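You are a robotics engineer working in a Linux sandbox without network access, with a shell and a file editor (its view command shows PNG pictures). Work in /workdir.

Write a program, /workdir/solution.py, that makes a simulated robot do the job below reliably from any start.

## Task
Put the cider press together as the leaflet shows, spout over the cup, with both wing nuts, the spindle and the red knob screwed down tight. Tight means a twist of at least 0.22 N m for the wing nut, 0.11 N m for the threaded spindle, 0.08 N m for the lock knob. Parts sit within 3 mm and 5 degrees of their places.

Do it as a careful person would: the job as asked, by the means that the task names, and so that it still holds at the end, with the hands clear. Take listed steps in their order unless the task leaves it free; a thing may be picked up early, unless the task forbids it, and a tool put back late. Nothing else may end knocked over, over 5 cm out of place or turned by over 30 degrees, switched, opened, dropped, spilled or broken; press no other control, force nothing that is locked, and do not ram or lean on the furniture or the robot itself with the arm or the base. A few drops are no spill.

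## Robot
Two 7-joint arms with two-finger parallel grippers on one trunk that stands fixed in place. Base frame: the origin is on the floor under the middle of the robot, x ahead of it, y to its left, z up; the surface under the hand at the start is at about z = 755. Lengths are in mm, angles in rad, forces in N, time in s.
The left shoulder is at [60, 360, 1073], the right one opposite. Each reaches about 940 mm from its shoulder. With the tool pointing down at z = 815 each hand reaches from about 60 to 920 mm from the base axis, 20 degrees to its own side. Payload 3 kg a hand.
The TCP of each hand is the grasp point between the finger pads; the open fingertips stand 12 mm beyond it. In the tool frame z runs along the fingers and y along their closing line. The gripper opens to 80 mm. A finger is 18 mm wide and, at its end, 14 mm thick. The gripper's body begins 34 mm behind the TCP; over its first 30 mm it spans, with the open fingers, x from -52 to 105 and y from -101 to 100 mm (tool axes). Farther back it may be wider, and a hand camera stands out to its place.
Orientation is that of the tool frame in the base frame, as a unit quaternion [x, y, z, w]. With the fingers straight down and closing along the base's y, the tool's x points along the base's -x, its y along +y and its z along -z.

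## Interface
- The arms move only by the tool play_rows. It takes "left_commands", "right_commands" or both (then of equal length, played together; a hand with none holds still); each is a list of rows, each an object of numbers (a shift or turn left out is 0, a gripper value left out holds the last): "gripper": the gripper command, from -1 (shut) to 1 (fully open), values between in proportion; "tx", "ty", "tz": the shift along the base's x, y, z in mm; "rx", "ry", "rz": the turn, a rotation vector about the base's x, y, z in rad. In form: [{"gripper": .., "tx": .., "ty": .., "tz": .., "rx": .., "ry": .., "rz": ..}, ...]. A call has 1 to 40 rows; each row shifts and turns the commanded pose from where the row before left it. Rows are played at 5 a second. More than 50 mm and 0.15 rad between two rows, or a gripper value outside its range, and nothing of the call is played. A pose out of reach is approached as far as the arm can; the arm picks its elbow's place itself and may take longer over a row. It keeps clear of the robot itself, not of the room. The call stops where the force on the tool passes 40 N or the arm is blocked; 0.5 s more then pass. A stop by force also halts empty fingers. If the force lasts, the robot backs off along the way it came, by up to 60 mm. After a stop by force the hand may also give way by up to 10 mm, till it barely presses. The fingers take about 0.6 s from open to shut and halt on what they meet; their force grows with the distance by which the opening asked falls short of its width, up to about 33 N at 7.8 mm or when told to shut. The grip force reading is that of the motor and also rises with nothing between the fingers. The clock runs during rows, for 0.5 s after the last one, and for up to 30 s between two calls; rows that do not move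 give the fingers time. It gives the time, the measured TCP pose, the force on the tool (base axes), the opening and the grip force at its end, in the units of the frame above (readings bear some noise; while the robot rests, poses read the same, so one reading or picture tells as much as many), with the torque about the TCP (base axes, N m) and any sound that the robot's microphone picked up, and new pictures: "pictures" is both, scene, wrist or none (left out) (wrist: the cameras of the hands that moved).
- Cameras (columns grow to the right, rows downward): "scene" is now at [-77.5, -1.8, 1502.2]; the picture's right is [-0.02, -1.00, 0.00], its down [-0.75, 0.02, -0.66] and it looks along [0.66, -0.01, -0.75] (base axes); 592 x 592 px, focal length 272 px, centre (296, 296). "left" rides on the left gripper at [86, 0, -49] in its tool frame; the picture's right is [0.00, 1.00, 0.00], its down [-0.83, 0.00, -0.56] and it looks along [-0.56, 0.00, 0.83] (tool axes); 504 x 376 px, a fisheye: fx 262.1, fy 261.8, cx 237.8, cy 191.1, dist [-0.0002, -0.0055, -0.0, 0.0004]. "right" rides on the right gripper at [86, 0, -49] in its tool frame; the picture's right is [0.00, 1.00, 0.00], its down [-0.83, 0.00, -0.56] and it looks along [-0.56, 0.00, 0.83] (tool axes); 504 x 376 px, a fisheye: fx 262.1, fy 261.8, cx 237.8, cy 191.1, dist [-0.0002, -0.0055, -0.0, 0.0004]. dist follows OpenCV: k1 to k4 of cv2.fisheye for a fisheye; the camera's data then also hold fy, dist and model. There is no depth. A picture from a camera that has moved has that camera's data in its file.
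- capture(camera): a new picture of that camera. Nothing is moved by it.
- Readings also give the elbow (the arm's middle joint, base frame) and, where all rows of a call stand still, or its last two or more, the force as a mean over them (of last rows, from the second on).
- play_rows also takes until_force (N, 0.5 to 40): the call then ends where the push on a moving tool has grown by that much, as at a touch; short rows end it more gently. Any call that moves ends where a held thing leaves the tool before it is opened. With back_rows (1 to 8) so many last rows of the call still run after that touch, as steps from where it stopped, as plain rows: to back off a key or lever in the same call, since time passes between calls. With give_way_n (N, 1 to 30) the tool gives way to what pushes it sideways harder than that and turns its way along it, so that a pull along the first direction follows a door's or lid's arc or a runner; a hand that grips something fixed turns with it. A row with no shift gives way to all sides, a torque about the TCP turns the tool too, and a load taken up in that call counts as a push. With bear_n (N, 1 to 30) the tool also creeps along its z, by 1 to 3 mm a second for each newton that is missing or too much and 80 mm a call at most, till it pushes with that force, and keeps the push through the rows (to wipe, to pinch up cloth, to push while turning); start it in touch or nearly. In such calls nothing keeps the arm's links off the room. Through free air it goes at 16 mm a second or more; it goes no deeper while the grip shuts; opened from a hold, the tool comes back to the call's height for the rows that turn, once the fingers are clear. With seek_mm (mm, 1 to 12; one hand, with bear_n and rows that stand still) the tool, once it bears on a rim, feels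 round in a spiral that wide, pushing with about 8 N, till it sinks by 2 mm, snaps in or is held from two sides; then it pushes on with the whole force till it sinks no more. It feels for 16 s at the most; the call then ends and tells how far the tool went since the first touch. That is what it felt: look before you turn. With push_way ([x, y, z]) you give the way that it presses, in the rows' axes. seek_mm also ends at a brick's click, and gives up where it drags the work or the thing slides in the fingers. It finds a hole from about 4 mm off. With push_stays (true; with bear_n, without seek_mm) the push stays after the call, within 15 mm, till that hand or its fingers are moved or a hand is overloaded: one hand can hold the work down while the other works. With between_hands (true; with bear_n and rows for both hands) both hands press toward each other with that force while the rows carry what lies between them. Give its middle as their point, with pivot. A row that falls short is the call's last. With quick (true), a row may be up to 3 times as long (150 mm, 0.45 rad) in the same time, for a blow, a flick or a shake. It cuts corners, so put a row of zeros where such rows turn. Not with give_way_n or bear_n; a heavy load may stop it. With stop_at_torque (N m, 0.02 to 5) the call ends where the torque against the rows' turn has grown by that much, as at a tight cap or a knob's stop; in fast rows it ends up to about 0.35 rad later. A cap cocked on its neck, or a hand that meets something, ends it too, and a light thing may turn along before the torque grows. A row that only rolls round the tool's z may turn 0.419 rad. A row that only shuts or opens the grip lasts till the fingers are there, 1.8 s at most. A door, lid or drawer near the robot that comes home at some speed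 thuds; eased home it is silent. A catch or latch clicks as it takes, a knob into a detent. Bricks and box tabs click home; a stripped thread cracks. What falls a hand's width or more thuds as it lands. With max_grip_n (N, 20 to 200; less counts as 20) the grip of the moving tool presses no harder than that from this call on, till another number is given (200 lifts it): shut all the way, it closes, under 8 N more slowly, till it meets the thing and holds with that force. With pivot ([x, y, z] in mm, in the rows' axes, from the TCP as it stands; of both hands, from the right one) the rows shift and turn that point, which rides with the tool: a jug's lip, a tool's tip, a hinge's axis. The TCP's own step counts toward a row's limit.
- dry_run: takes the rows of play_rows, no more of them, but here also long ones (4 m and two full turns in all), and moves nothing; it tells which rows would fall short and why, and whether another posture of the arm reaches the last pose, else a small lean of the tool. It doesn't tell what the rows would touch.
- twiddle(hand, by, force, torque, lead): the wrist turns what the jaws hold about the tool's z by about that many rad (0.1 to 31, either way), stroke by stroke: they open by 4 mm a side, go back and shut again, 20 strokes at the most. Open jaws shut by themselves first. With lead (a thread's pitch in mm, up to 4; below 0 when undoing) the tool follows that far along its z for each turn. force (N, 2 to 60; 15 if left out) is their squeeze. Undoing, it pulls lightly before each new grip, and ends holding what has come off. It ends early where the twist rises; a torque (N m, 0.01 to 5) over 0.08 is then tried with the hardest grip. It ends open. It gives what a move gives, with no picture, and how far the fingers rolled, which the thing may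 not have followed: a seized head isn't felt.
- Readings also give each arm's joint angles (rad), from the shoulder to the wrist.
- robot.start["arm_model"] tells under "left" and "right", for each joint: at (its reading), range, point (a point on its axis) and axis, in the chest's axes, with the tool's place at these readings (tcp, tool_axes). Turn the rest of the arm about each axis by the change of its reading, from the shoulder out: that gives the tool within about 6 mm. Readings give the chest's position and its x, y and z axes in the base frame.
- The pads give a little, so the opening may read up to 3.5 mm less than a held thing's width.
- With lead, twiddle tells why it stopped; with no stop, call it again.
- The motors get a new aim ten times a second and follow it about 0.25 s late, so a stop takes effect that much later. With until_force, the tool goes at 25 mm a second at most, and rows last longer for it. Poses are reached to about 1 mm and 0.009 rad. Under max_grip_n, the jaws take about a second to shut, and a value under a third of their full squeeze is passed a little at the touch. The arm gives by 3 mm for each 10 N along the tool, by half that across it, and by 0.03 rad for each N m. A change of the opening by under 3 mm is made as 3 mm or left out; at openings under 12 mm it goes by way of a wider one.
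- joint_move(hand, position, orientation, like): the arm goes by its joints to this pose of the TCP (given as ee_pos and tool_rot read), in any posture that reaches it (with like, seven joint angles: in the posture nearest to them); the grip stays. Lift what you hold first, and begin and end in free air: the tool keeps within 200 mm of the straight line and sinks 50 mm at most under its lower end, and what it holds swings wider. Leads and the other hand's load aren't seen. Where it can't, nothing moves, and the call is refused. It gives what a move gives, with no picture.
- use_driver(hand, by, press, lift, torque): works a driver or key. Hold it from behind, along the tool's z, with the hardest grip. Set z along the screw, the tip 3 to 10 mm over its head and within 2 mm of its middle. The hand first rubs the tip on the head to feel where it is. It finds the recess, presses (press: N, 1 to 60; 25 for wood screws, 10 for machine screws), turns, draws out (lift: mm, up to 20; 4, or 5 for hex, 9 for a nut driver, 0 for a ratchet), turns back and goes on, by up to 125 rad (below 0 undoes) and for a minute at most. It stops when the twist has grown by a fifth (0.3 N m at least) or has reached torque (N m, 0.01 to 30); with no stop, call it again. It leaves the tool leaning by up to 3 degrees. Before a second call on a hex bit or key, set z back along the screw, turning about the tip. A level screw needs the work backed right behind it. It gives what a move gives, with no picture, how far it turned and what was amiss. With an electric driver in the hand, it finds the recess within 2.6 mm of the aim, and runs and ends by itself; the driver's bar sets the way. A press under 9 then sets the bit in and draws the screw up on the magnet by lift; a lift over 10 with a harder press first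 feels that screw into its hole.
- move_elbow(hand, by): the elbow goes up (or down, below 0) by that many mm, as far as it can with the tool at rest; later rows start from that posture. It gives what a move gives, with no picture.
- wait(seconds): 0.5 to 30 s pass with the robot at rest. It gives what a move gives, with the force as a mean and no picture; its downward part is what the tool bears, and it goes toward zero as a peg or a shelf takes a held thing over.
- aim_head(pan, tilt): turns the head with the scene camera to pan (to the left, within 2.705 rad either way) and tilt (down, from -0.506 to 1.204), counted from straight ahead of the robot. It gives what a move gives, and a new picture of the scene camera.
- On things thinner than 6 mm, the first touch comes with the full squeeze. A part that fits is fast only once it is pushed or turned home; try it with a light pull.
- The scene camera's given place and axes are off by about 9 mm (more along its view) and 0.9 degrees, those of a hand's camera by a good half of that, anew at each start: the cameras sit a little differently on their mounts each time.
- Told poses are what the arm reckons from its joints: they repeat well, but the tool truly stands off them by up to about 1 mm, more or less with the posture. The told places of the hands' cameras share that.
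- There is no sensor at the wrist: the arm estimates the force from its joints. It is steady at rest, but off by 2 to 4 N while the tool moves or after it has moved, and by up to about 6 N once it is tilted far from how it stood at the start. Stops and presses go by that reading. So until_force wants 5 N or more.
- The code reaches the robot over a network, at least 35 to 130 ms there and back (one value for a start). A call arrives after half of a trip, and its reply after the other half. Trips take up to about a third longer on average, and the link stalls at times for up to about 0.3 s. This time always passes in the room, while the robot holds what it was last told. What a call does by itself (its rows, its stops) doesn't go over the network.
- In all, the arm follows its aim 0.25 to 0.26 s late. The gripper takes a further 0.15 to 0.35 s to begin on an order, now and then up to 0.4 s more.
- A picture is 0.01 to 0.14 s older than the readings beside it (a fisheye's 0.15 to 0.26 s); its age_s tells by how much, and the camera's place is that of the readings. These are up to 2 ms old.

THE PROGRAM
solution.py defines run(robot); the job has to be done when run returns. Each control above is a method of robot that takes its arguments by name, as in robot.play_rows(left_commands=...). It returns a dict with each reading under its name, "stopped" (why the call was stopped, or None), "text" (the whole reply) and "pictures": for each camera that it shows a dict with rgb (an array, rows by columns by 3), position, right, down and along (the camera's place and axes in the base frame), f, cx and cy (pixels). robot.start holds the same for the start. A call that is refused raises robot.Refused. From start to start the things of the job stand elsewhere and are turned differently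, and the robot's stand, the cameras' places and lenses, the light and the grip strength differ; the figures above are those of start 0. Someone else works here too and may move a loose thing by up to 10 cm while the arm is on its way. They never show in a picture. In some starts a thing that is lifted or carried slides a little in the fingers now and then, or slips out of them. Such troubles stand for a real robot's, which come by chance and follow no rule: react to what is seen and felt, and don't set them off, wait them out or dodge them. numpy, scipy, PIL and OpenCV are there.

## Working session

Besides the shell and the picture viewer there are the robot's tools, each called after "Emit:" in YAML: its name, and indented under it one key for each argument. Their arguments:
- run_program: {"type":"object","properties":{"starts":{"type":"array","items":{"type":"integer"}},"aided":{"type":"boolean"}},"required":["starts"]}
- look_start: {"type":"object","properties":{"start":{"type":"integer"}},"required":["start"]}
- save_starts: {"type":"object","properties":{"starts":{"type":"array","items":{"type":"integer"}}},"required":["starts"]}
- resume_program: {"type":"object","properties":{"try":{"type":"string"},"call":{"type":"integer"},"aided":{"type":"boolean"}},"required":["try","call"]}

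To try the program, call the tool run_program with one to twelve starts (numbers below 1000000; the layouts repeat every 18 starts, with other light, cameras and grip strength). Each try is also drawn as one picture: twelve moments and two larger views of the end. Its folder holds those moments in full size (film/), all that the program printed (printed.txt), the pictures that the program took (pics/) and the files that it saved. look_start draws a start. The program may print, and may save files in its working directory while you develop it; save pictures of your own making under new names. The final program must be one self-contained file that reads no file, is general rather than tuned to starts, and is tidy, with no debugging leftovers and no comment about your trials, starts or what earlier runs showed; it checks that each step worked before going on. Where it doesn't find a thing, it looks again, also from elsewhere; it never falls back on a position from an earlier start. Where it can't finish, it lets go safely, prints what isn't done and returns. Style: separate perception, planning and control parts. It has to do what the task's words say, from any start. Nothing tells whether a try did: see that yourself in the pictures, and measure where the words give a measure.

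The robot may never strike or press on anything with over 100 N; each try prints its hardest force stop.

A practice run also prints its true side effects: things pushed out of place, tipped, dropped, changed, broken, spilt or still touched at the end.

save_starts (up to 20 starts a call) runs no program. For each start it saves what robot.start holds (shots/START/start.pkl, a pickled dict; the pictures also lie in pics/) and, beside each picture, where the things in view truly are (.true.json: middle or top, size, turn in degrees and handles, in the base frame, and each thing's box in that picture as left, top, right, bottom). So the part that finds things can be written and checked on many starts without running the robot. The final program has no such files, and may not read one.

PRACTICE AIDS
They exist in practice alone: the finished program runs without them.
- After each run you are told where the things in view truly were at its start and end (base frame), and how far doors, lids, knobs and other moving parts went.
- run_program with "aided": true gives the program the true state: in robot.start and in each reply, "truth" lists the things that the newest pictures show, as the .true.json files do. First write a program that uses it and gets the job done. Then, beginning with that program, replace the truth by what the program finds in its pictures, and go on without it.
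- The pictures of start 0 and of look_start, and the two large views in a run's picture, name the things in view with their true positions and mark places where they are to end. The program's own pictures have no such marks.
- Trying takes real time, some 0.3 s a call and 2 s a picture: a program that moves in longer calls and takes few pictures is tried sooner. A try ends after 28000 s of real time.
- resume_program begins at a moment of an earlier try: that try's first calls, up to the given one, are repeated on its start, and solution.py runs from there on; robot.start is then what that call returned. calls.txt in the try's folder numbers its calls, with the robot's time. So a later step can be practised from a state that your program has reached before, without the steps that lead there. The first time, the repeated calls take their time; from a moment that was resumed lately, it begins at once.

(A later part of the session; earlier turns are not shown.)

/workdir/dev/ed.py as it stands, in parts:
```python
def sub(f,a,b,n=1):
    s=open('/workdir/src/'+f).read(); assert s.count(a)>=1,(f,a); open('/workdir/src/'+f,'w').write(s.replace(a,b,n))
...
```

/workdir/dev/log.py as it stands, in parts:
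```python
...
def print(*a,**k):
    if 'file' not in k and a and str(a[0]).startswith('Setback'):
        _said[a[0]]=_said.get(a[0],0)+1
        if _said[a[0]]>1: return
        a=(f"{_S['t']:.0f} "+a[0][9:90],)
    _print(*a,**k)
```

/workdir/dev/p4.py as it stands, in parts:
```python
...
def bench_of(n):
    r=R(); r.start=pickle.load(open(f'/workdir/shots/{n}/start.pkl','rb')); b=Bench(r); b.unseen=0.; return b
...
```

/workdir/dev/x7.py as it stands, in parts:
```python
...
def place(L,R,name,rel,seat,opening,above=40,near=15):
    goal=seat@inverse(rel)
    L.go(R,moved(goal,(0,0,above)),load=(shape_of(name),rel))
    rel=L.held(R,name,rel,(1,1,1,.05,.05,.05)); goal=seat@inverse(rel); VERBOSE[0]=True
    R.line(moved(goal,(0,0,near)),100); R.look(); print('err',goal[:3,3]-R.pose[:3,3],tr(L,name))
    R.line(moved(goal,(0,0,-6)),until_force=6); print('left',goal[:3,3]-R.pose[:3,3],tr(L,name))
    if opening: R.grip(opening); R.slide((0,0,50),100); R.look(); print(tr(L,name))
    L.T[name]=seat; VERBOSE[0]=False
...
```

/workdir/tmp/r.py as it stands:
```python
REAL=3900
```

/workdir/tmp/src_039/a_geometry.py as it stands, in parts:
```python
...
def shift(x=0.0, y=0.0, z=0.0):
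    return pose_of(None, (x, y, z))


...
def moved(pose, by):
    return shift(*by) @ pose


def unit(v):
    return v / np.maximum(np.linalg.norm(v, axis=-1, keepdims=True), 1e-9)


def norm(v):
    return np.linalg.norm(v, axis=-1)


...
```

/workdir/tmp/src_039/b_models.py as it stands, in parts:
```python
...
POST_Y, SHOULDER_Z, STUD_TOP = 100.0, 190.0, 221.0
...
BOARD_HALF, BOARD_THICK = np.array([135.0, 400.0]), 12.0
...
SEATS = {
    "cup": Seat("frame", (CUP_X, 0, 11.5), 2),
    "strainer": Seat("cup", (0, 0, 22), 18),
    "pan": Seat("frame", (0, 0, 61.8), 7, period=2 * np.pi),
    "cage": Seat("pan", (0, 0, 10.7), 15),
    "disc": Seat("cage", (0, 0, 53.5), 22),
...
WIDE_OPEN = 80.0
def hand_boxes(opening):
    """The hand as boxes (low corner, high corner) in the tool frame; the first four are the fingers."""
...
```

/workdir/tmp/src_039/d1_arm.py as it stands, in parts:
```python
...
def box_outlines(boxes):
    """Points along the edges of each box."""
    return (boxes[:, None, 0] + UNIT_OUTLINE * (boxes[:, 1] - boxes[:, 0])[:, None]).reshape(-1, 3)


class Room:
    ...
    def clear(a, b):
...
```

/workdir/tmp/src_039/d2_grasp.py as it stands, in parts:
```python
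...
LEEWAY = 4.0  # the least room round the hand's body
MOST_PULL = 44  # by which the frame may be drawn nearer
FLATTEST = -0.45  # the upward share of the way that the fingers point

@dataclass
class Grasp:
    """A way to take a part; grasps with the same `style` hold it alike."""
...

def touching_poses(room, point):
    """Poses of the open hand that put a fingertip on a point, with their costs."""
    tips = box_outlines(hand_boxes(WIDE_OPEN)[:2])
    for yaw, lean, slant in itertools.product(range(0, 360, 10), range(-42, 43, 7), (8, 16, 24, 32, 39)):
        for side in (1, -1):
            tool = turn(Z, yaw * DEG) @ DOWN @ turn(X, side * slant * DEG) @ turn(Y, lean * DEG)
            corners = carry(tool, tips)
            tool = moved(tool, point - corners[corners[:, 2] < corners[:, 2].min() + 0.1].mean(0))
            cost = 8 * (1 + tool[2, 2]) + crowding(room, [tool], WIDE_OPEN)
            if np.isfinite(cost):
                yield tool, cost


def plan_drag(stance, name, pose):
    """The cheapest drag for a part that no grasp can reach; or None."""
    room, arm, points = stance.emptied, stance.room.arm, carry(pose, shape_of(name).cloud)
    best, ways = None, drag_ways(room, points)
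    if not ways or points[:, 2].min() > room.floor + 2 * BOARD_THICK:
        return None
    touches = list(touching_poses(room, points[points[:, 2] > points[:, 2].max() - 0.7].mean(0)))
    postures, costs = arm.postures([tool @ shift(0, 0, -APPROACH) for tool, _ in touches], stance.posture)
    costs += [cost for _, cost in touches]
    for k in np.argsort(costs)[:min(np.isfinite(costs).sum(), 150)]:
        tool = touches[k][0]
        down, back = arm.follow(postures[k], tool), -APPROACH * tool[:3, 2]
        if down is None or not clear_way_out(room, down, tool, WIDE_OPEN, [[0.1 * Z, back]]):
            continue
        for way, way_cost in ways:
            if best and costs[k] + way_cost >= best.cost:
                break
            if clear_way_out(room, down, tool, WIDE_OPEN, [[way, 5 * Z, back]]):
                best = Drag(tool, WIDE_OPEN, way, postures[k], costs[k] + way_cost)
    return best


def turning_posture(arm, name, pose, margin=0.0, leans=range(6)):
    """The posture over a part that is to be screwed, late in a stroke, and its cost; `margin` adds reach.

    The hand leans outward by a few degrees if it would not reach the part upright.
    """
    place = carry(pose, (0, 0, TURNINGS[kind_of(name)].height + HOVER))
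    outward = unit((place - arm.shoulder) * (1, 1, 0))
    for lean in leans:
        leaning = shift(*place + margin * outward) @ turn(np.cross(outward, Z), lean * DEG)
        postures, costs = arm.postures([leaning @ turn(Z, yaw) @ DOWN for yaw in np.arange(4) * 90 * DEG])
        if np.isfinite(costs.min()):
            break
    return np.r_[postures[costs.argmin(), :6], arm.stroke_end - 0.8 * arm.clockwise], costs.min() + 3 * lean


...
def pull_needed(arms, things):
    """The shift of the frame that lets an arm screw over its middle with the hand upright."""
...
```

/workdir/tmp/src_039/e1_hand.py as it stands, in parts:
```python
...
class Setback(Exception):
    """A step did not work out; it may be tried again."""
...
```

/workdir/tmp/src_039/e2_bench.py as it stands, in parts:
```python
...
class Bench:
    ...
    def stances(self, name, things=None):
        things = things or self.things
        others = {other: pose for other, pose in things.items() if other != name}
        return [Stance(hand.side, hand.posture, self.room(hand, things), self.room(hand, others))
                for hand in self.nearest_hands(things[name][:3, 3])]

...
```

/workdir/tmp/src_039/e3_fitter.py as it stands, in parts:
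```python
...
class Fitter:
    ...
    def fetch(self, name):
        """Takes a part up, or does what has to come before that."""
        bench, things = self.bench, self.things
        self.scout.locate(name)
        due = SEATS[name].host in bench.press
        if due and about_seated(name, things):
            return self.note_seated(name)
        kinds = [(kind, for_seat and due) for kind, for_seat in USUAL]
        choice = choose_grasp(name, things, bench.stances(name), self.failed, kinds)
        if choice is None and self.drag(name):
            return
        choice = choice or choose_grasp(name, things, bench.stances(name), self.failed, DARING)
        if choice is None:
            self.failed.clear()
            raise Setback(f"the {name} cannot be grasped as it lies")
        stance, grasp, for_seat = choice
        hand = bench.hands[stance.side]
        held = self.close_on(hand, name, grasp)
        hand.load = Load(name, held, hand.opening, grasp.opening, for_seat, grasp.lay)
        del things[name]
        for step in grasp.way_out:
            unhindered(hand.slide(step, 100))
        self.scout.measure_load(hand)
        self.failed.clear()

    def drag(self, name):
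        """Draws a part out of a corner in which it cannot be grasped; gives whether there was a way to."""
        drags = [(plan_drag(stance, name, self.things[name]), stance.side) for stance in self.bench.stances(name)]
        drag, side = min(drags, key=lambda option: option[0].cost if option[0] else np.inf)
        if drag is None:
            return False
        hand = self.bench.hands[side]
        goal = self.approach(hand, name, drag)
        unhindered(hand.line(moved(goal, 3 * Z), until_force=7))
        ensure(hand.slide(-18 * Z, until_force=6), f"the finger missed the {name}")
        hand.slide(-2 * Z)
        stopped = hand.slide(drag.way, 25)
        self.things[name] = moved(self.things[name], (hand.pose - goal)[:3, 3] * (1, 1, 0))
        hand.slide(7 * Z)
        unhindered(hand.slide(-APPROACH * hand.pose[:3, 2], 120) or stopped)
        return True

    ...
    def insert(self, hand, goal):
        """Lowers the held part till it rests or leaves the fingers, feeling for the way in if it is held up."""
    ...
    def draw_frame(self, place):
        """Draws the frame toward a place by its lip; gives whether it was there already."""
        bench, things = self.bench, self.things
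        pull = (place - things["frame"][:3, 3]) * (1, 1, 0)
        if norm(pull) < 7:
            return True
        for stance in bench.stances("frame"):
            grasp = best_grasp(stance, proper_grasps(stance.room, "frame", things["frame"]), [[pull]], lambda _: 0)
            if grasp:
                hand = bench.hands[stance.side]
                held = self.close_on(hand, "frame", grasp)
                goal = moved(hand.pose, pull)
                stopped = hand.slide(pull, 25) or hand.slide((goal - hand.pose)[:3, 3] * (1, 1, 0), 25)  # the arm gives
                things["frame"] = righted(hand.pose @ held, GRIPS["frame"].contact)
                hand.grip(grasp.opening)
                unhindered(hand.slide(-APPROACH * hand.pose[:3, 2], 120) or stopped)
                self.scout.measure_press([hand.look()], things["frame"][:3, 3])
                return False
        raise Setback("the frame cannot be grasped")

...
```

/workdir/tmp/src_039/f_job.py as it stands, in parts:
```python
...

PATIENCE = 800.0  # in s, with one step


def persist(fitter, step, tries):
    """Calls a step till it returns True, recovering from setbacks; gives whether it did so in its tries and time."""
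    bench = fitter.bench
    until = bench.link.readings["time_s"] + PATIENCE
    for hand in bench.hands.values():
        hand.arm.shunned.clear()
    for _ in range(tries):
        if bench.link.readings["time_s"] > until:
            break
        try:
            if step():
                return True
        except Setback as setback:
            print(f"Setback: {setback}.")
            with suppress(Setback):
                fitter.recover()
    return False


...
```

```bash
cd /workdir; cat tmp/t5.py; cat dev/st.py; cat dev/build.sh; cat src/e2_bench.py
```

```text
import sys; sys.path.insert(0,'/workdir/dev')
from st import *
b=setup('039_start41',452); name='nut 2'; T=b.things
print(carry(inverse(T['frame']),b.middle(name)))
def tp(room, point):
    tips = box_outlines(hand_boxes(WIDE_OPEN)[:2])
    for yaw, lean, slant in itertools.product(range(0, 360, 10), range(-70, 71, 7), (3, 8, 16, 24, 32, 39)):
        for side in (1, -1):
            tool = turn(Z, yaw * DEG) @ DOWN @ turn(X, side * slant * DEG) @ turn(Y, lean * DEG)
            corners = carry(tool, tips)
            tool = moved(tool, point - corners[corners[:, 2] < corners[:, 2].min() + 0.1].mean(0))
            cost = 8 * (1 + tool[2, 2]) + crowding(room, [tool], WIDE_OPEN)
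            if np.isfinite(cost):
                yield tool, cost,(yaw,lean,side*slant)
for st in b.stances(name):
    t0=time.time(); room=st.emptied; points=carry(T[name],shape_of(name).cloud)
    W=drag_ways(room,points); print(st.side,len(W),[(w.round().tolist(),round(c,1)) for w,c in W[:4]], points[:,2].min()-room.floor)
    L=list(tp(room,points[points[:, 2] > points[:, 2].max() - 0.7].mean(0)))
    P,c=room.arm.postures([t@shift(0,0,-APPROACH) for t,_,_ in L],st.posture); n=0
    for (tool,cost,k),p,cc in zip(L,P,c):
        if np.isfinite(cc):
            down=room.arm.follow(p,tool); ok=down is not None and clear_way_out(room, down, tool, WIDE_OPEN, [[0.1 * Z, -APPROACH * tool[:3, 2]]]) is not None
            n+=1
            if ok: print(k,round(cost,1),round(cc,1),tool[:3,2].round(2),[w.round().tolist() for w,_ in W if clear_way_out(room, down, tool, WIDE_OPEN, [[w, 5 * Z, -APPROACH * tool[:3, 2]]])][:2])
    print(len(L),n,time.time()-t0)
import sys; sys.path.insert(0,'/workdir/dev')
from p4 import *
def setup(run,call):
    n=int(run.split('start')[1])%18; b=bench_of(n); S=pickle.load(open(f'/workdir/runs/{run}/state_{call:04d}.pkl','rb'))
    b.things.update(S['things']); b.press[:]=S['press']
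    for s,(e,w,o,l) in S['hands'].items(): b.hands[s].load=l and Load(**l); b.hands[s].offset=o
    return b
def report(room,q,o,load):
    t=room.arm.tool(q); return f"tcp{t[:3,3].round()} hand{np.round(room.hand_gaps(t,o))} arm{room.arm_gap(q):.0f} load{room.load_gap(load[0],t@load[1]) if load else 0:.0f}"
#!/bin/sh
cd /workdir; cat src/*.py "$@" > solution.py; python3 -m py_compile solution.py


# ======================================================================================
# Control: moving about the bench, and looking for things
# ======================================================================================

class Bench:
    """Both hands, and what is known of the things before them."""

    def __init__(self, robot):
        self.link = Link(robot)
        self.hands = {side: Hand(self.link, side) for side in ("right", "left")}
        self.things = {}
        self.press = ["frame"]  # and the parts that sit on it
        self.press_lost = False
        self.unseen = PRESS_HEIGHT  # over the table; up to it there may be things that have not been found

    def other(self, hand):
        return next(other for other in self.hands.values() if other is not hand)

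    @property
    def holder(self):
        """The hand that holds a part, if one does."""
        return next((hand for hand in self.hands.values() if hand.load), None)

    def nearest_hands(self, place):
        return sorted(self.hands.values(), key=lambda hand: norm(hand.arm.shoulder - place) + 40 * hand.parked)

    def room(self, hand, things=None, unseen=0.0):
        """The hand's room among the things (the known ones, if none are given) while the other arm is parked."""
        other = self.other(hand)
        return Room(hand.arm, things or self.things, other.balls(other.parking), max(unseen, self.unseen))

    def stances(self, name, things=None):
        things = things or self.things
        others = {other: pose for other, pose in things.items() if other != name}
        return [Stance(hand.side, hand.posture, self.room(hand, things), self.room(hand, others))
                for hand in self.nearest_hands(things[name][:3, 3])]

    def travel(self, hand, posture):
        other = self.other(hand)
        room = Room(hand.arm, self.things, other.balls(other.posture), self.unseen)
        path = plan_path(room, hand.posture, posture, hand.opening, hand.load and hand.load.body)
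        if path is None:
            hand.arm.shunned.append(posture)
            raise Setback(f"the {hand.side} arm has no free path")
        for waypoint in path:
            unhindered(hand.swing(waypoint))

    def park(self, hand):
        if not hand.parked:
            self.travel(hand, hand.parking)

    def go(self, hand, posture):
        self.park(self.other(hand))
        self.travel(hand, posture)

    def move_press(self, frame):
        change = frame @ inverse(self.things["frame"])
        for name in self.press:
            self.things[name] = change @ self.things[name]

    def middle(self, name):
        return carry(self.things[name], shape_of(name).middle)


class Scout:
    """Takes the cameras to where they can see, and keeps the bench's knowledge up to date."""

    SEARCH_ORDER = ("pan", "beam", "cage", "wheel", "cup", "disc", "strainer", "knob", "spindle", "nut 1", "nut 2")
    STATIONS = [(x, y, 0) for x in (-110, 110) for y in (-380, -190, 0, 190, 380)]

    def __init__(self, bench):
        self.bench, self.things = bench, bench.things

    def look_round(self, target, distance, count, hands=None, earlier=()):
        """Up to `count` pictures of the target points from different sides, by the nearest hand that can."""
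        bench, pictures = self.bench, []
        for hand in hands or bench.nearest_hands(target.mean(0)):
            room = bench.room(hand, unseen=75)
            while len(pictures) < count:
                eyes = [picture.eye for picture in (*earlier, *pictures)]
                views = (plan_view(room, hand.posture, target, far, hand.opening, eyes, bodies_of(self.things))
                         for far in (distance, max(distance, 300)))
                posture = next((view for view in views if view is not None), None)
                if posture is None:
                    break
                bench.go(hand, posture)
                pictures.append(hand.look())
        return pictures

    def find_board(self):
        link = self.bench.link
        for aim in (None, (0, 0.7), (0.45, 0.8), (-0.45, 0.8), (0, 1.05)):
            reply = link.call("aim_head", pan=aim[0], tilt=aim[1]) if aim else link.robot.start
            pictures = [Picture(reply["pictures"]["scene"], Mount())]
            board, contrast = board_contrast(pictures, (650, 0, TABLE_Z + BOARD_THICK), 450, 15,
                                             np.arange(-40, 41, 8) * DEG)
            if contrast > 0.2:
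                return board_contrast(pictures, board[:3, 3], 20, 5, yaw_of(board) + np.arange(-5, 6) * DEG)[0]
        raise Setback("the board is not in sight")

    def survey(self):
        """Finds the board and the frame, sets the hands' cameras by them, and finds the loose parts."""
        bench, things, seen = self.bench, self.things, []
        things["board"] = self.find_board()
        for hand in bench.hands.values():
            half, middle = (carry(things["board"], [(-20, y * np.sign(hand.arm.shoulder[1]), 0)]) for y in (200, 0))
            pictures = self.look_round(half, 370, 3, [hand])
            pictures += self.look_round(middle, 370, 1, [hand], pictures[-1:])
            ensure(len(pictures) > 1, "the board is out of reach")
            hand.mount.error = np.eye(4)
            board, frame = calibrate(pictures, things["board"])
            ensure(frame.sound, "the frame is not in sight")
            things.update(board=board, stands=board, frame=frame.pose)
            seen += pictures
        for name in self.SEARCH_ORDER:
            match = find_part(name, seen, things, things["board"][:3, 3], (240, 500))
            if match:
                things[name] = match.pose
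        bench.unseen = 0.0
        for name in self.SEARCH_ORDER:
            if name not in things:
                with suppress(Setback):  # it is searched for again when its turn comes
                    self.locate(name)

    def leads(self, name):
        """Places where a part may be: where it was last known, then what a search further afield turns up."""
        stations = [*carry(self.things["board"], self.STATIONS), carry(self.things["frame"], SHOULDER_Z * Z)]
        if name in self.things:
            last = self.bench.middle(name)
            yield last
            stations = [last, *sorted(stations, key=lambda station: norm((station - last)[:2]))]
        for station in stations:
            pictures = self.look_round(station[None], 320, 2)
            match = pictures and find_part(name, pictures, self.things, station, (170, 170))
            if match:
                self.things[name] = match.pose
                yield self.bench.middle(name)

    def locate(self, name):
        """Measures a loose part, and the things next to it, from close by."""
        shape = shape_of(name)
        for place in self.leads(name):
            for _ in range(2):
                target = place + 0.4 * shape.radius * np.array([X, -X, Y, -Y, Z / 4])
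                pictures = self.look_round(target, 150 + 1.1 * shape.radius, 2)
                match = pictures and find_part(name, pictures, self.things, place, (120, 120))
                if not match:
                    break
                self.things[name] = match.pose
                if norm(self.bench.middle(name) - place) < 40:
                    self.renew_neighbours(name, pictures)
                    return
                place = self.bench.middle(name)
        raise Setback(f"the {name} is not to be found")

    def renew_neighbours(self, name, pictures):
        bench, things = self.bench, self.things
        for other in self.SEARCH_ORDER:
            if other == name or other in bench.press or other not in things:
                continue
            if norm(bench.middle(other) - bench.middle(name)) < shape_of(name).radius + shape_of(other).radius + 45:
                match = track(other, pictures, things, (3, 3, 1, 0.05, 0.05, 0.1))
                if not match.sound and match.seen > 0.25:
                    match = find_part(other, pictures, things, bench.middle(other), (120, 120))
                if match and match.sound:
                    things[other] = match.pose

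    def measure_press(self, pictures, at):
        match = track_press(pictures, self.things, self.bench.press, at)
        self.bench.press_lost = match.edges < 0.27
        ensure(not self.bench.press_lost, "the press is not where it was")
        self.bench.move_press(match.pose)

    def find_press(self):
        """Searches for the press from high above, with a hand that is free."""
        bench, things = self.bench, self.things
        place, bench.unseen = things["frame"][:3, 3], PRESS_HEIGHT
        hands = [hand for hand in bench.nearest_hands(place) if not hand.load]
        pictures = self.look_round(place[None] + 60 * Z, 380, 3, hands)
        bench.unseen = 0.0
        ensure(pictures, "the press cannot be looked at")
        views = [View(picture, SHAPES["frame"], things, bench.press) for picture in pictures]
        match = search_frame(views, things["board"], things["frame"])
        if match.edges > 0.2:
            bench.move_press(match.pose)
        self.measure_press(pictures, things["frame"][:3, 3])

    def measure_load(self, hand):
        """Looks at the part in a hand; gives the picture, in which that part hides what is behind it."""
        load, picture = hand.load, hand.look()
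        ensure(still_held(hand), f"the {load.name} has slipped out")
        match = find_held(load.name, picture, self.things, load.held)
        if match.edges > 0.2:
            load.held = inverse(picture.tool) @ match.pose
        picture.blockers.append((shape_of(load.name), picture.tool @ load.held))
        return picture

    def misfit(self, name, pictures, depth):
        """Measures a part that has been put on the press; gives how far it is off its seat in mm and in rad."""
        things, seat = self.things, SEATS[name]
        self.measure_press(pictures, self.bench.middle(name))
        if seat.pitch:  # the thread centres the part: what is in doubt is how far down it is, and how it is turned
            turns = np.arange(6 if kind_of(name) == "nut" else 1) * 30 * DEG
            changes = [shift(0, 0, depth - down) @ turn(Z, angle)
                       for down in np.linspace(0, seat.travel, 4) for angle in turns]
            match = track(name, pictures, things, (0.7, 0.7, 2, 0.02, 0.02, 0.2), changes)
        else:
            match = track(name, pictures, things, (2, 2, 1, 0.05, 0.05, 0.2))
        if not match.sound:
            return np.inf, np.inf
        things[name] = match.pose
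        return off_seat(name, things, depth)

    def is_seated(self, name, hand, depth=0.0):
        """Whether a part sits in its place, `depth` down its thread; in doubt it is also seen from elsewhere."""
        expected, pictures = inverse(self.things["frame"]) @ self.things[name], [hand.look()]
        for more in (0, 2):
            self.things[name] = self.things["frame"] @ expected
            pictures += self.look_round(self.bench.middle(name)[None], 190, more, [hand], pictures)
            distance, angle = self.misfit(name, pictures, depth)
            if distance < (2.8 if more else 2.0) and angle < (6 if more else 4.5) * DEG:
                return True
        return False


def still_held(hand):
    return hand.opening > max(hand.load.width - 12, 0.45 * hand.load.width)
```

```bash
cd /workdir; grep -n "class Setback" -B2 -A14 src/*.py | head -40; cat > tmp/e40.py <<'EOF'
import sys; sys.path.insert(0,'dev')
from ed import *
sub('src/d2_grasp.py','MOST_PULL = 44','MOST_PULL = 41')
sub('src/d2_grasp.py','leans=range(6)):','leans=range(9)):')
sub('src/e3_fitter.py','if norm(pull) < 7:','if norm(pull) < 10:')
EOF
cat dev/ed.py; cat dev/p4.py | head -40; grep -n "pull\|frame" runs/039_start38/printed.txt | head -20
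```

```text
src/e1_hand.py-5-# ======================================================================================
src/e1_hand.py-6-
src/e1_hand.py:7:class Setback(Exception):
src/e1_hand.py-8-    """A step did not work out; it may be tried again."""
src/e1_hand.py-9-
src/e1_hand.py-10-
src/e1_hand.py-11-def ensure(condition, trouble):
src/e1_hand.py-12-    if not condition:
src/e1_hand.py-13-        raise Setback(trouble)
src/e1_hand.py-14-
src/e1_hand.py-15-
src/e1_hand.py-16-def unhindered(stopped):
src/e1_hand.py-17-    ensure(not stopped, f"a move was stopped: {stopped}")
src/e1_hand.py-18-
src/e1_hand.py-19-
src/e1_hand.py-20-class Link:
src/e1_hand.py-21-    """The robot and its newest readings."""
def sub(f,a,b,n=1):
    s=open('/workdir/src/'+f).read(); assert s.count(a)>=1,(f,a); open('/workdir/src/'+f,'w').write(s.replace(a,b,n))
def between(f,first,last,new):
    "replace from the start of `first` up to the start of `last` (None: the end)"
    s=open('/workdir/src/'+f).read(); i=s.index(first); j=s.index(last,i+1) if last else len(s); open('/workdir/src/'+f,'w').write(s[:i]+new+s[j:])
import sys; sys.path.insert(0,'/workdir/dev')
from lib import *
class R: pass
def bench_of(n):
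    r=R(); r.start=pickle.load(open(f'/workdir/shots/{n}/start.pkl','rb')); b=Bench(r); b.unseen=0.; return b
def stances(b,name):
    return [Stance(h.side,h.parking,b.room(h),b.room(h,name)) for h in b.nearest_hands(b.things[name][:3,3])]
if __name__=='__main__':
  for n in map(int,sys.argv[1:]):
    b=bench_of(n); T=b.things; T.update(pickle.load(open(f'/workdir/tmp/close{n}.pkl','rb'))[0]); line=[]; t0=time.time()
    T['frame']=moved(T['frame'],pull_needed([h.arm for h in b.hands.values()],T))
    for name in SEATS:
        if name in T:
          for relay in range(3):
            c=choose_grasp(name,T,stances(b,name),[])
            if c is None: line.append(f'{name}:NONE'); break
            st,g,ok=c; slant=abs(g.tool[2,1])>.1
            if not ok or g.cost>10 or slant or len(g.way_out)>1: line.append(f"{name}:{st.side[0]}{'' if ok else ' RELAY'+('any' if len(g.style)>3 else '')}{' slant'*int(slant)}{' way'*(len(g.way_out)>1)} {g.cost:.0f}")
            if ok: break
            h=b.hands[st.side]; s=best_setting(st.emptied,resting_poses(st.emptied,name,T[name],T['board'],[x.arm.shoulder for x in b.hands.values()]),g.held,g.opening,HOVER)
            T[name]=s.part; sh=shape_of(name); p=s.part; out=unit(p[:3,2]*(1,1,0)+1e-6*X); p=shift(*p[:3,3])@turn(np.cross(Z,out),resting_tilt(sh,p)-tilt_of(p))@shift(*-p[:3,3])@p
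            T[name]=moved(p,(T['board'][2,3]-carry(p,sh.hull)[:,2].min())*Z)
        else: line.append(f'{name}:absent')
        T[name]=seat_of(name,T)@shift(0,0,-SEATS[name].travel)
    print(n,'|'.join(line),'%.0fs'%(time.time()-t0),flush=True)
```

```bash
cd /workdir; ls runs/039_start38 | head -8; head -c 1500 runs/039_start38/printed.txt; sh dev/build.sh; cat > tmp/t6.py <<'EOF'
import sys; sys.path.insert(0,'/workdir/dev')
from p4 import *
for n in (2,5,9,10):
    b=bench_of(n); T=b.things; T.update(pickle.load(open(f'/workdir/tmp/close{n}.pkl','rb'))[0])
    arms=[h.arm for h in b.hands.values()]
    p=pull_needed(arms,T); print(n,T['frame'][:3,3].round(),norm(p))
    frame=T['frame']; arm=min(arms,key=lambda a:norm(a.shoulder-frame[:3,3])); toward=unit(p)
    for by in (25,30,35,40,45):
        knob=moved(frame,by*toward)@shift(0,0,SHOULDER_Z + SEATS["wheel"].place[2] + SEATS["knob"].place[2] + SEATS["knob"].travel)
        print('  ',by,next((l for l in range(12) if np.isfinite(turning_posture(arm,'knob',knob,0,[l])[1])),None))
EOF
python3 tmp/t6.py
```

```text
calls.txt
film
film.png
log.txt
pics
plan_beam.pkl
plan_cage.pkl
plan_cup.pkl
230 the strainer is not in its place.
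509 a move was stopped: stopped (right hand): the held thing left the tool; the comma
1045 a move was stopped: stopped in row 3 (right hand): the held thing left the tool; 
The press is put together.
sim 1398 real 2736 cpu 219
2 [801. -21. 765.] 44.0
   25 5
   30 4
   35 2
   40 1
   45 0
5 [802.  30. 766.] 44.0
   25 4
   30 3
   35 2
   40 1
   45 0Traceback (most recent call last):
  File "/workdir/tmp/t6.py", line 4, in <module>
    b=bench_of(n); T=b.things; T.update(pickle.load(open(f'/workdir/tmp/close{n}.pkl','rb'))[0])
                                                    ~~~~^^^^^^^^^^^^^^^^^^^^^^^^^^^^^^^^^^^
FileNotFoundError: [Errno 2] No such file or directory: '/workdir/tmp/close9.pkl'
```

```bash
cd /workdir; cat > tmp/e40.py <<'EOF'
import sys; sys.path.insert(0,'dev')
from ed import *
sub('d2_grasp.py','MOST_PULL = 44','MOST_PULL = 40')
sub('d2_grasp.py','leans=range(6)):','leans=range(9)):')
sub('e3_fitter.py','if norm(pull) < 7:','if norm(pull) < 10:')
sub('e1_hand.py','''def ensure(condition''','''class DeadEnd(Setback):
    """No way to do a step was found; only a fresh look at the things may turn one up."""


def ensure(condition''')
sub('e3_fitter.py','raise Setback(f"the {name} cannot be grasped as it lies")','raise DeadEnd(f"the {name} cannot be grasped as it lies")')
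sub('f_job.py','''PATIENCE = 800.0  # in s, with one step
''','''PATIENCE = 800.0  # in s, with one step
MOST_DEAD_ENDS = 4
''')
sub('f_job.py','''    until = bench.link.readings["time_s"] + PATIENCE
''','''    until, dead_ends = bench.link.readings["time_s"] + PATIENCE, 0
''')
sub('f_job.py','''> until:''','''> until or dead_ends == MOST_DEAD_ENDS:''')
sub('f_job.py','''            print(f"Setback: {setback}.")
''','''            print(f"Setback: {setback}.")
            dead_ends += isinstance(setback, DeadEnd)
''')
sub('d2_grasp.py','''def touching_poses(room, point):
    """Poses of the open hand that put a fingertip on a point, with their costs."""
    tips = box_outlines(hand_boxes(WIDE_OPEN)[:2])
    for yaw, lean, slant in itertools.product(range(0, 360, 10), range(-42, 43, 7), (8, 16, 24, 32, 39)):''',
'''def touching_poses(room, point, leans):
    """Poses of the open hand that put a fingertip on a point, with their costs."""
    tips = box_outlines(hand_boxes(WIDE_OPEN)[:2])
    for yaw, lean, slant in itertools.product(range(0, 360, 10), leans, (8, 16, 24, 32, 39)):''')
sub('d2_grasp.py','''def plan_drag(stance, name, pose):''','''def plan_drag(stance, name, pose, leans):''')
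sub('d2_grasp.py','room.floor + 2 * BOARD_THICK:','room.floor + 3 * BOARD_THICK:')
sub('d2_grasp.py','points[:, 2].max() - 0.7].mean(0)))','points[:, 2].max() - 0.7].mean(0), leans))')
sub('d2_grasp.py','''@dataclass
class Drag:''','''STEEP_LEANS, FLAT_LEANS = range(-42, 43, 7), (-70, -63, -56, -49, 49, 56, 63, 70)  # of a dragging hand, in degrees


@dataclass
class Drag:''')
sub('e3_fitter.py','if choice is None and self.drag(name):','if choice is None and self.drag(name, STEEP_LEANS):')
sub('e3_fitter.py','''        if choice is None:
            self.failed.clear()
''','''        if choice is None:
            if self.drag(name, FLAT_LEANS):
                return
            self.failed.clear()
''')
sub('e3_fitter.py','def drag(self, name):','def drag(self, name, leans):')
sub('e3_fitter.py','''        drags = [(plan_drag(stance, name, self.things[name]), stance.side) for stance in self.bench.stances(name)]
''','''        pose = self.things[name]
        drags = [(plan_drag(stance, name, pose, leans), stance.side) for stance in self.bench.stances(name)]
''')
EOF
python3 tmp/e40.py; grep -n "^BOARD_THICK\|BOARD_THICK *=" src/*.py; printf "REAL=900\n" > tmp/r.py; sh dev/build.sh dev/log.py tmp/r.py; cat dev/log.py; sed -n 440,460p runs/039_start41/calls.txt | cut -c1-150; ls dev
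```

```text
src/b_models.py:19:BOARD_HALF, BOARD_THICK = np.array([135.0, 400.0]), 12.0


# ---------------- dev logging
import pickle, time, traceback, copy
np.set_printoptions(precision=1,suppress=True,linewidth=200)
_L=open('log.txt','w'); _S=dict(n=0,pic=0,t=0.0,truth={},link=None,bench=None); _SEEN=[]
def _log(*a): print(f"{_S['t']:6.1f}",*a,file=_L,flush=True)
_call=Link.call
def _logged(self,control,**a):
    _S['n']+=1; _S['link']=self
    _S.setdefault('t0',time.time()); _S.setdefault('n0',_S['n'])
    if time.time()-_S['t0']>globals().get('REAL',3300) or _S['n']-_S['n0']>1600: raise RuntimeError('watchdog')
    try: r=_call(self,control,**a)
    except Setback as e: _log(f"  #{_S['n']} REFUSED {control} {e}"); _S['n']-=1; raise
    R=self.readings; _S['t']=R['time_s']
    if r.get('truth'): _S['truth']=r['truth']
    if control=='capture': return r
    if control!='wait':
        skip=('_ee_pos','_tool_rot','_wrist','_opening','_finger','_joint angles','_elbow','chest','head pan','time_s','joints allow')
        extra=[l for l in r['text'].split('\n') if l.strip() and not any(s in l.split(':')[0] for s in skip)]
        h=a.get('hand') or ('left' if 'left_commands' in a else 'right')
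        o={k:v for k,v in a.items() if k in('until_force','seek_mm','stop_at_torque','bear_n','give_way_n')}
        rows=a.get(h+'_commands') or []; tot=np.array([sum(x.get(k,0) for x in rows) for k in('tx','ty','tz')]); rot=np.array([sum(x.get(k,0) for x in rows) for k in('rx','ry','rz')])/DEG
        _log(f"  #{_S['n']} {control[:4]} {h[0]}",*([tot] if tot.any() else []),*(['R',rot] if abs(rot).max()>.5 else []),*o,f"-> {np.array(R[h+'_ee_pos'])} F{np.array(R[h+'_wrist_force'])} Tz{R[h+'_wrist_torque'][2]} o{R[h+'_opening']} q7={R[h+'_joint angles'][6]:.2f}",*([f"Q{R[h+'_joint angles']}"] if control=='joint_move' else []),*[e[:150] for e in extra])
    return r
Link.call=_logged
_look=Hand.look
def _look2(self):
    p=_look(self); p.n=_S['pic']; _S['pic']+=1; d=self.link.readings['pictures'][self.side]
    pickle.dump(dict(pic=d,side=self.side,opening=p.opening,truth=_S['truth'],call=_S['n'],t=_S['t']),open(f'snap_{p.n:03d}.pkl','wb')); return p
Hand.look=_look2
_TN={'cup':'juice cup','beam':'cross beam','frame':'press frame'}
def _err(name,pose):
    k=kind_of(name); c=carry(pose,SHAPES[k].middle); ts=[t for t in _S['truth'] or [] if _TN.get(k,k) in t['name']]
    if not ts: return ''
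    t=min(ts,key=lambda t:norm(t['centre']-c)); return f"err{c-t['centre']} tilt{t['tilt']}"
def _wrap(fn,label,parse):
    def w(*a,**k):
        t0=time.process_time(); name,pics,things=parse(a); before=dict(things); m=fn(*a,**k)
        _SEEN.append(dict(label=label,name=name,pics=[p.n for p in pics],pose=m and m.pose,things=before,mounts=[(p.mount.error,p.mount.white) for p in pics],t=_S['t'],args=[x for x in a if isinstance(x,(np.ndarray,tuple))],members=list(_S['bench'].press)))
        pickle.dump(_SEEN,open('seen.pkl','wb'))
        _log(f"[{len(_SEEN)-1}] {label} {name} p{[p.n for p in pics]}",'NONE' if m is None else f"{carry(m.pose,shape_of(name).middle)} y{yaw_of(m.pose)/DEG:.1f} t{tilt_of(m.pose)/DEG:.1f} c{m.colour:.1f} e{m.edges:.2f} s{m.seen:.1f} {_err(name,m.pose)}",f'{time.process_time()-t0:.1f}s')
        return m
    return w
find_part=_wrap(find_part,'find',lambda a:a[:3]); track=_wrap(track,'track',lambda a:a[:3])
track_press=_wrap(track_press,'press',lambda a:('frame',a[0],a[1])); find_held=_wrap(find_held,'held',lambda a:(a[0],[a[1]],a[2]))
_cg=choose_grasp
def choose_grasp(name,things,stances,failed,kinds):
    if kinds is DIRECT: return _cg(name,things,stances,failed,kinds)
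    t0=time.process_time(); c=_cg(name,things,stances,failed,kinds)
    _log('GRASP',name,c and f"{c[0].side} seat={c[2]} cost{c[1].cost:.1f} {np.round(c[1].style,1)} w{c[1].width:.1f} o{c[1].opening:.1f} out{np.round(c[1].way_out).tolist()}",f'{time.process_time()-t0:.1f}s')
    pickle.dump((name,dict(things),{s.side:s.posture for s in stances}),open(f"plan_{name.replace(' ','')}.pkl",'wb')); return c
def _step(cls,name):
    fn=getattr(cls,name)
    def w(self,*a,**k):
        arg=[x if isinstance(x,str) else (x.load.name if x.load else x.side) for x in a if isinstance(x,(str,Hand))]
        if name in('fetch','seat','screw','lay_down','draw_frame','recover'):
            b=self.bench; pickle.dump(dict(things=dict(b.things),press=list(b.press),hands={s:(h.mount.error,h.mount.white,h.offset,h.load and dict(h.load.__dict__)) for s,h in b.hands.items()}),open(f"state_{_S['n']:04d}.pkl",'wb'))
        _log('==',name,*arg,f"(call {_S['n']})")
        try: r=fn(self,*a,**k)
        except Setback as e:
            if not hasattr(e,'told'): e.told=1; _log('SETBACK',e)
            raise
        if name in('misfit',): _log('   misfit %.1f mm %.1f deg'%(r[0],r[1]/DEG))
        if name=='aim': _log('   aim',(r-a[0].pose)[:3,3],rotation_between(a[0].pose,r)/DEG,'held',a[0].load.held[:3,3],a[0].load.held[:3,2]*100)
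        return r
    setattr(cls,name,w)
for _n in('drag','fetch','seat','screw','lay_down','draw_frame','recover','aim','insert','tighten_winged','tighten_round','peek'): _step(Fitter,_n)
for _n in('survey','misfit'): _step(Scout,_n)
_binit=Bench.__init__
def _binit2(self,robot): _binit(self,robot); _S['bench']=self
Bench.__init__=_binit2
_run=run
def run(robot):
    t0=time.time()
    try: _run(robot)
    except Exception: print(traceback.format_exc()[-350:]); _log(traceback.format_exc())
    print('sim %.0f real %.0f cpu %.0f'%(_S['t'],time.time()-t0,time.process_time()))
_said={}
_print=print
def print(*a,**k):
    if 'file' not in k and a and str(a[0]).startswith('Setback'):
        _said[a[0]]=_said.get(a[0],0)+1
        if _said[a[0]]>1: return
        a=(f"{_S['t']:.0f} "+a[0][9:90],)
    _print(*a,**k)
440 661.0 s joint_move
441 662.4 s joint_move
442 663.7 s wait
443 663.9 s capture
444 665.6 s joint_move
445 666.9 s wait
446 667.0 s capture
447 670.9 s joint_move
448 672.1 s wait
449 672.2 s capture
450 674.9 s joint_move
451 676.0 s wait
452 676.2 s capture
453 707.8 s wait
454 708.7 s play_rows
455 711.4 s joint_move
456 712.5 s wait
457 712.7 s capture
458 715.4 s joint_move
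459 716.5 s wait
460 716.6 s capture
autotune.py
ba.py
base.py
build.sh
d7.py
e1.py
e2.py
e3.py
ed.py
exp.py
ins.py
lg.sh
lib.py
lint.py
log.py
mont.py
ov.sh
p1.py
p2.py
p3.py
p4.py
p5.py
p6.py
p7.py
par.sh
resume.py
s1.py
slips.py
st.py
t1.py
t10.py
t11.py
t12.py
t13.py
t14.py
t15.py
t16.py
t17.py
t2.py
t3.py
t4.py
t5.py
t6.py
t7.py
t8.py
t9.py
tt.sh
tune.py
tw.py
v.py
x1.py
x2.py
x3.py
x4.py
x5.py
x6.py
x7.py
x8.py
```

```bash
cd /workdir; cat dev/resume.py; ls runs/039_start41/state_* | tr '\n' ' '; grep -n "nut 2" runs/039_start41/log.txt | head -30 | cut -c1-170
```

```text
# ---------------- dev resume
import glob,re
class _Shim:
    def __init__(s,robot,start): s.r=robot; s.start=start
    def __getattr__(s,k): return getattr(s.r,k)
def _resume(robot):
    t=robot.start['time_s']; best=None
    for f in glob.glob('/workdir/runs/*/state_*.pkl'):
        d=f.rsplit('/',1)[0]; n=int(f[-8:-4])
        if not any(d.endswith(r) for r in RESUME): continue
        l=[l.split() for l in open(d+'/calls.txt') if l.split()[0]==str(n)]
        if l and (best is None or abs(float(l[0][1])-t)<best[0]): best=(abs(float(l[0][1])-t),f,d)
    print('state',best[1][-32:],'%.1f'%best[0]); st=pickle.load(open(best[1],'rb')); _S['n']=int(best[1][-8:-4])+3; _S['t']=t
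    start=dict(pickle.load(open('/workdir/shots/%d/start.pkl'%(int(best[2].split('start')[1])%18),'rb')))
    start.update({k:v for k,v in robot.wait(seconds=.5).items() if k!='pictures'})
    start['pictures']={s:robot.capture(camera=s)['pictures'][s] for s in('left','right')}
    return _Shim(robot,start),st
def _survey(self):
    b=self.bench; b.things.update({k:pose_of(Rotation.from_matrix(v[:3,:3]).as_matrix(),v[:3,3]) for k,v in _ST['things'].items()}); b.press=_ST['press']; b.unseen=0.
    for s,(e,w,o,l) in _ST['hands'].items():
        h=b.hands[s]; h.mount.error,h.mount.white=e,w; h.load=l and Load(**l)
    for n in b.press[1:]:
        if not SEATS[n].pitch: b.things[n]=on_seat(n,b.things,True)
_adv=advance
def advance(fitter,name):
    p=fitter.bench.press
    if name in p[:-1] or (name in p and name in globals().get('DONE',())): return True
    return _adv(fitter,name)
_run2=run
def run(robot):
    global _ST
    if robot.start['time_s']>0: robot,_ST=_resume(robot); Scout.survey=_survey; globals()['bring_within_reach']=lambda f:None
    _run2(robot)
runs/039_start41/state_0033.pkl runs/039_start41/state_0050.pkl runs/039_start41/state_0070.pkl runs/039_start41/state_0081.pkl runs/039_start41/state_0100.pkl runs/039_start41/state_0112.pkl runs/039_start41/state_0132.pkl runs/039_start41/state_0148.pkl runs/039_start41/state_0168.pkl runs/039_start41/state_0181.pkl runs/039_start41/state_0199.pkl runs/039_start41/state_0201.pkl runs/039_start41/state_0219.pkl runs/039_start41/state_0237.pkl runs/039_start41/state_0262.pkl runs/039_start41/state_0278.pkl runs/039_start41/state_0292.pkl runs/039_start41/state_0294.pkl runs/039_start41/state_0315.pkl runs/039_start41/state_0330.pkl runs/039_start41/state_0409.pkl runs/039_start41/state_0432.pkl runs/039_start41/state_0436.pkl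 runs/039_start41/state_0438.pkl runs/039_start41/state_0452.pkl runs/039_start41/state_0454.pkl runs/039_start41/state_0460.pkl runs/039_start41/state_0462.pkl runs/039_start41/state_0468.pkl runs/039_start41/state_0470.pkl runs/039_start41/state_0476.pkl runs/039_start41/state_0478.pkl runs/039_start41/state_0484.pkl runs/039_start41/state_0486.pkl runs/039_start41/state_0492.pkl runs/039_start41/state_0494.pkl runs/039_start41/state_0500.pkl runs/039_start41/state_0502.pkl runs/039_start41/state_0508.pkl runs/039_start41/state_0510.pkl runs/039_start41/state_0516.pkl runs/039_start41/state_0518.pkl runs/039_start41/state_0524.pkl runs/039_start41/state_0526.pkl runs/039_start41/state_0532.pkl runs/039_start41/state_0534.pkl runs/039_start41/state_0540.pkl runs/039_start41/state_0542.pkl runs/039_start41/state_0548.pkl runs/039_start41/state_0550.pkl runs/039_start41/state_0556.pkl runs/039_start41/state_0558.pkl runs/039_start41/state_0564.pkl runs/039_start41/state_0566.pkl runs/039_start41/state_0572.pkl runs/039_start41/state_0574.pkl runs/039_start41/state_0580.pkl runs/039_start41/state_0582.pkl runs/039_start41/state_0588.pkl 29:  58.8 [10] find nut 2 p[0, 1, 2, 3, 4, 5, 6, 7] [ 648.5 -134.5  775.6] y80.0 t90.0 c0.9 e0.56 s1.0  4.1s
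456: 613.9 == fetch nut 2 (call 409)
462: 628.5 [120] find nut 2 p[82, 83] [ 649.  -131.9  775.5] y79.2 t90.0 c1.6 e0.61 s1.0  1.8s
464: 628.5 GRASP nut 2 right seat=True cost5.4 [90  0  0] w40.0 o51.5 out[[0.0, 0.0, 73.0]] 0.4s
468: 639.7 [122] track nut 2 p[84] [ 648.4 -131.6  775.4] y79.6 t90.0 c1.7 e0.63 s1.0  0.0s
470: 642.1 [123] track nut 2 p[85] [ 648.7 -131.4  775.4] y79.6 t90.1 c1.7 e0.65 s0.9  0.0s
475: 649.9 [124] held nut 2 p[86] [ 648.9 -131.5  845.5] y79.0 t90.9 c0.7 e0.70 s0.8  0.1s
476: 649.9 == seat nut 2 (call 432)
484: 658.2 == fetch nut 2 (call 438)
489: 666.9 [125] find nut 2 p[87, 88] [748.  -18.6 786.1] y-8.1 t90.0 c0.8 e0.52 s1.0  2.1s
492: 676.0 [126] find nut 2 p[89, 90] [747.4 -18.7 786.2] y-8.8 t90.0 c0.8 e0.53 s1.1  2.2s
493: 676.0 GRASP nut 2 None 8.7s
494: 676.0 == drag nut 2 (call 452)
495: 676.0 GRASP nut 2 None 80.1s
496: 676.0 SETBACK the nut 2 cannot be grasped as it lies
499: 708.7 == fetch nut 2 (call 454)
502: 716.5 [127] find nut 2 p[91, 92] [747.4 -18.1 786.6] y-8.7 t99.2 c0.8 e0.49 s1.1  2.1s
503: 716.5 GRASP nut 2 None 7.8s
504: 716.5 == drag nut 2 (call 460)
505: 716.5 GRASP nut 2 None 72.0s
506: 716.5 SETBACK the nut 2 cannot be grasped as it lies
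509: 749.1 == fetch nut 2 (call 462)
512: 756.1 [128] find nut 2 p[93, 94] [747.7 -18.8 786.5] y-10.2 t90.0 c1.0 e0.62 s1.0  2.3s
513: 756.1 GRASP nut 2 None 8.6s
514: 756.1 == drag nut 2 (call 468)
515: 756.1 GRASP nut 2 None 90.3s
516: 756.1 SETBACK the nut 2 cannot be grasped as it lies
519: 788.7 == fetch nut 2 (call 470)
522: 797.4 [129] find nut 2 p[95, 96] [747.3 -19.  786.4] y-10.6 t90.0 c0.8 e0.54 s1.1  2.5s
523: 797.4 GRASP nut 2 None 9.2s
```

```bash
cd /workdir; printf "REAL=900\nRESUME=['039_start41']\n" > tmp/r.py; sh dev/build.sh dev/log.py dev/resume.py tmp/r.py; cat >> solution.py <<'EOF'
_adv3=advance
def advance(fitter,name):
    if name=='spindle': raise RuntimeError('enough')
    return _adv3(fitter,name)
EOF
```

```text
(no output)
```

Emit:
resume_program:
  try: "039_start41"
  call: 452

```text
start 41: the program ran to its end; ended at 1121 s after 252 calls; force stops 0; side effects: none; picture: runs/040_start41/film.png
truly, at the start (base frame, mm): enamel juice cup middle [654.0, 198.0, 787.0], turned -78.0 degrees; cup strainer middle [680.0, 285.0, 783.0], turned -90.0 degrees; spouted pan middle [812.0, 240.0, 786.0], turned -90.0 degrees; slatted cage middle [866.0, 376.0, 804.0], turned -69.0 degrees; pressing disc middle [685.0, 419.0, 786.0], turned 88.0 degrees; cross beam middle [870.0, -240.0, 790.0], turned -90.0 degrees; hand wheel middle [770.0, -285.0, 785.0], turned -90.0 degrees; wing nut middle [649.0, -134.0, 775.0], turned -101.0 degrees; wing nut middle [581.0, -233.0, 763.0], turned -100.0 degrees; threaded spindle middle [765.0, -152.0, 782.0], turned -162.0 degrees; lock knob middle [670.0, -260.0, 782.0], turned -90.0 degrees
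truly, at the end (base frame, mm): enamel juice cup middle [674.0, 47.0, 799.0], turned -71.0 degrees; cup strainer middle [674.0, 47.0, 815.0], turned -48.0 degrees; spouted pan middle [750.0, 44.0, 842.0], turned -92.0 degrees; slatted cage middle [762.0, 44.0, 877.0], turned -53.0 degrees; pressing disc middle [762.0, 44.0, 911.0], turned 73.0 degrees; cross beam middle [763.0, 43.0, 972.0], turned -92.0 degrees; hand wheel middle [770.0, -285.0, 785.0], turned -90.0 degrees; wing nut middle [683.0, 362.0, 774.0], turned -37.0 degrees; wing nut middle [759.0, -56.0, 989.0], turned 93.0 degrees; threaded spindle middle [764.0, -151.0, 782.0], turned 123.0 degrees; lock knob middle [670.0, -260.0, 782.0], turned -90.0 degrees; press frame middle [731.0, 45.0, 877.0], turned -92.0 degrees; cider making board middle [765.0, 30.0, 793.0], turned -90.0 degrees; leaflet middle [1140.0, 250.0, 888.0], turned -90.0 degrees
state /runs/039_start41/state_0452.pkl 0.0
898 the finger missed the nut 2.
1060 the nut 2 cannot be seated as it is held.
1074 the nut 2 does not lie still in the hand.
1109 a move was stopped: stopped in row 4 (left hand): the held thing left the tool; t
               ~~~~~~~~~~~~~~^^^^^^^^^^^^^^^^^^^^^^^^^^^^^
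  File "solution.py", line 2649, in _logged
    if time.time()-_S['t0']>globals().get('REAL',3300) or _S['n']-_S['n0']>1600: raise RuntimeError('watchdog')
                                                                                 ^^^^^^^^^^^^^^^^^^^^^^^^^^^^^^
RuntimeError: watchdog

sim 1121 real 901 cpu 304
```

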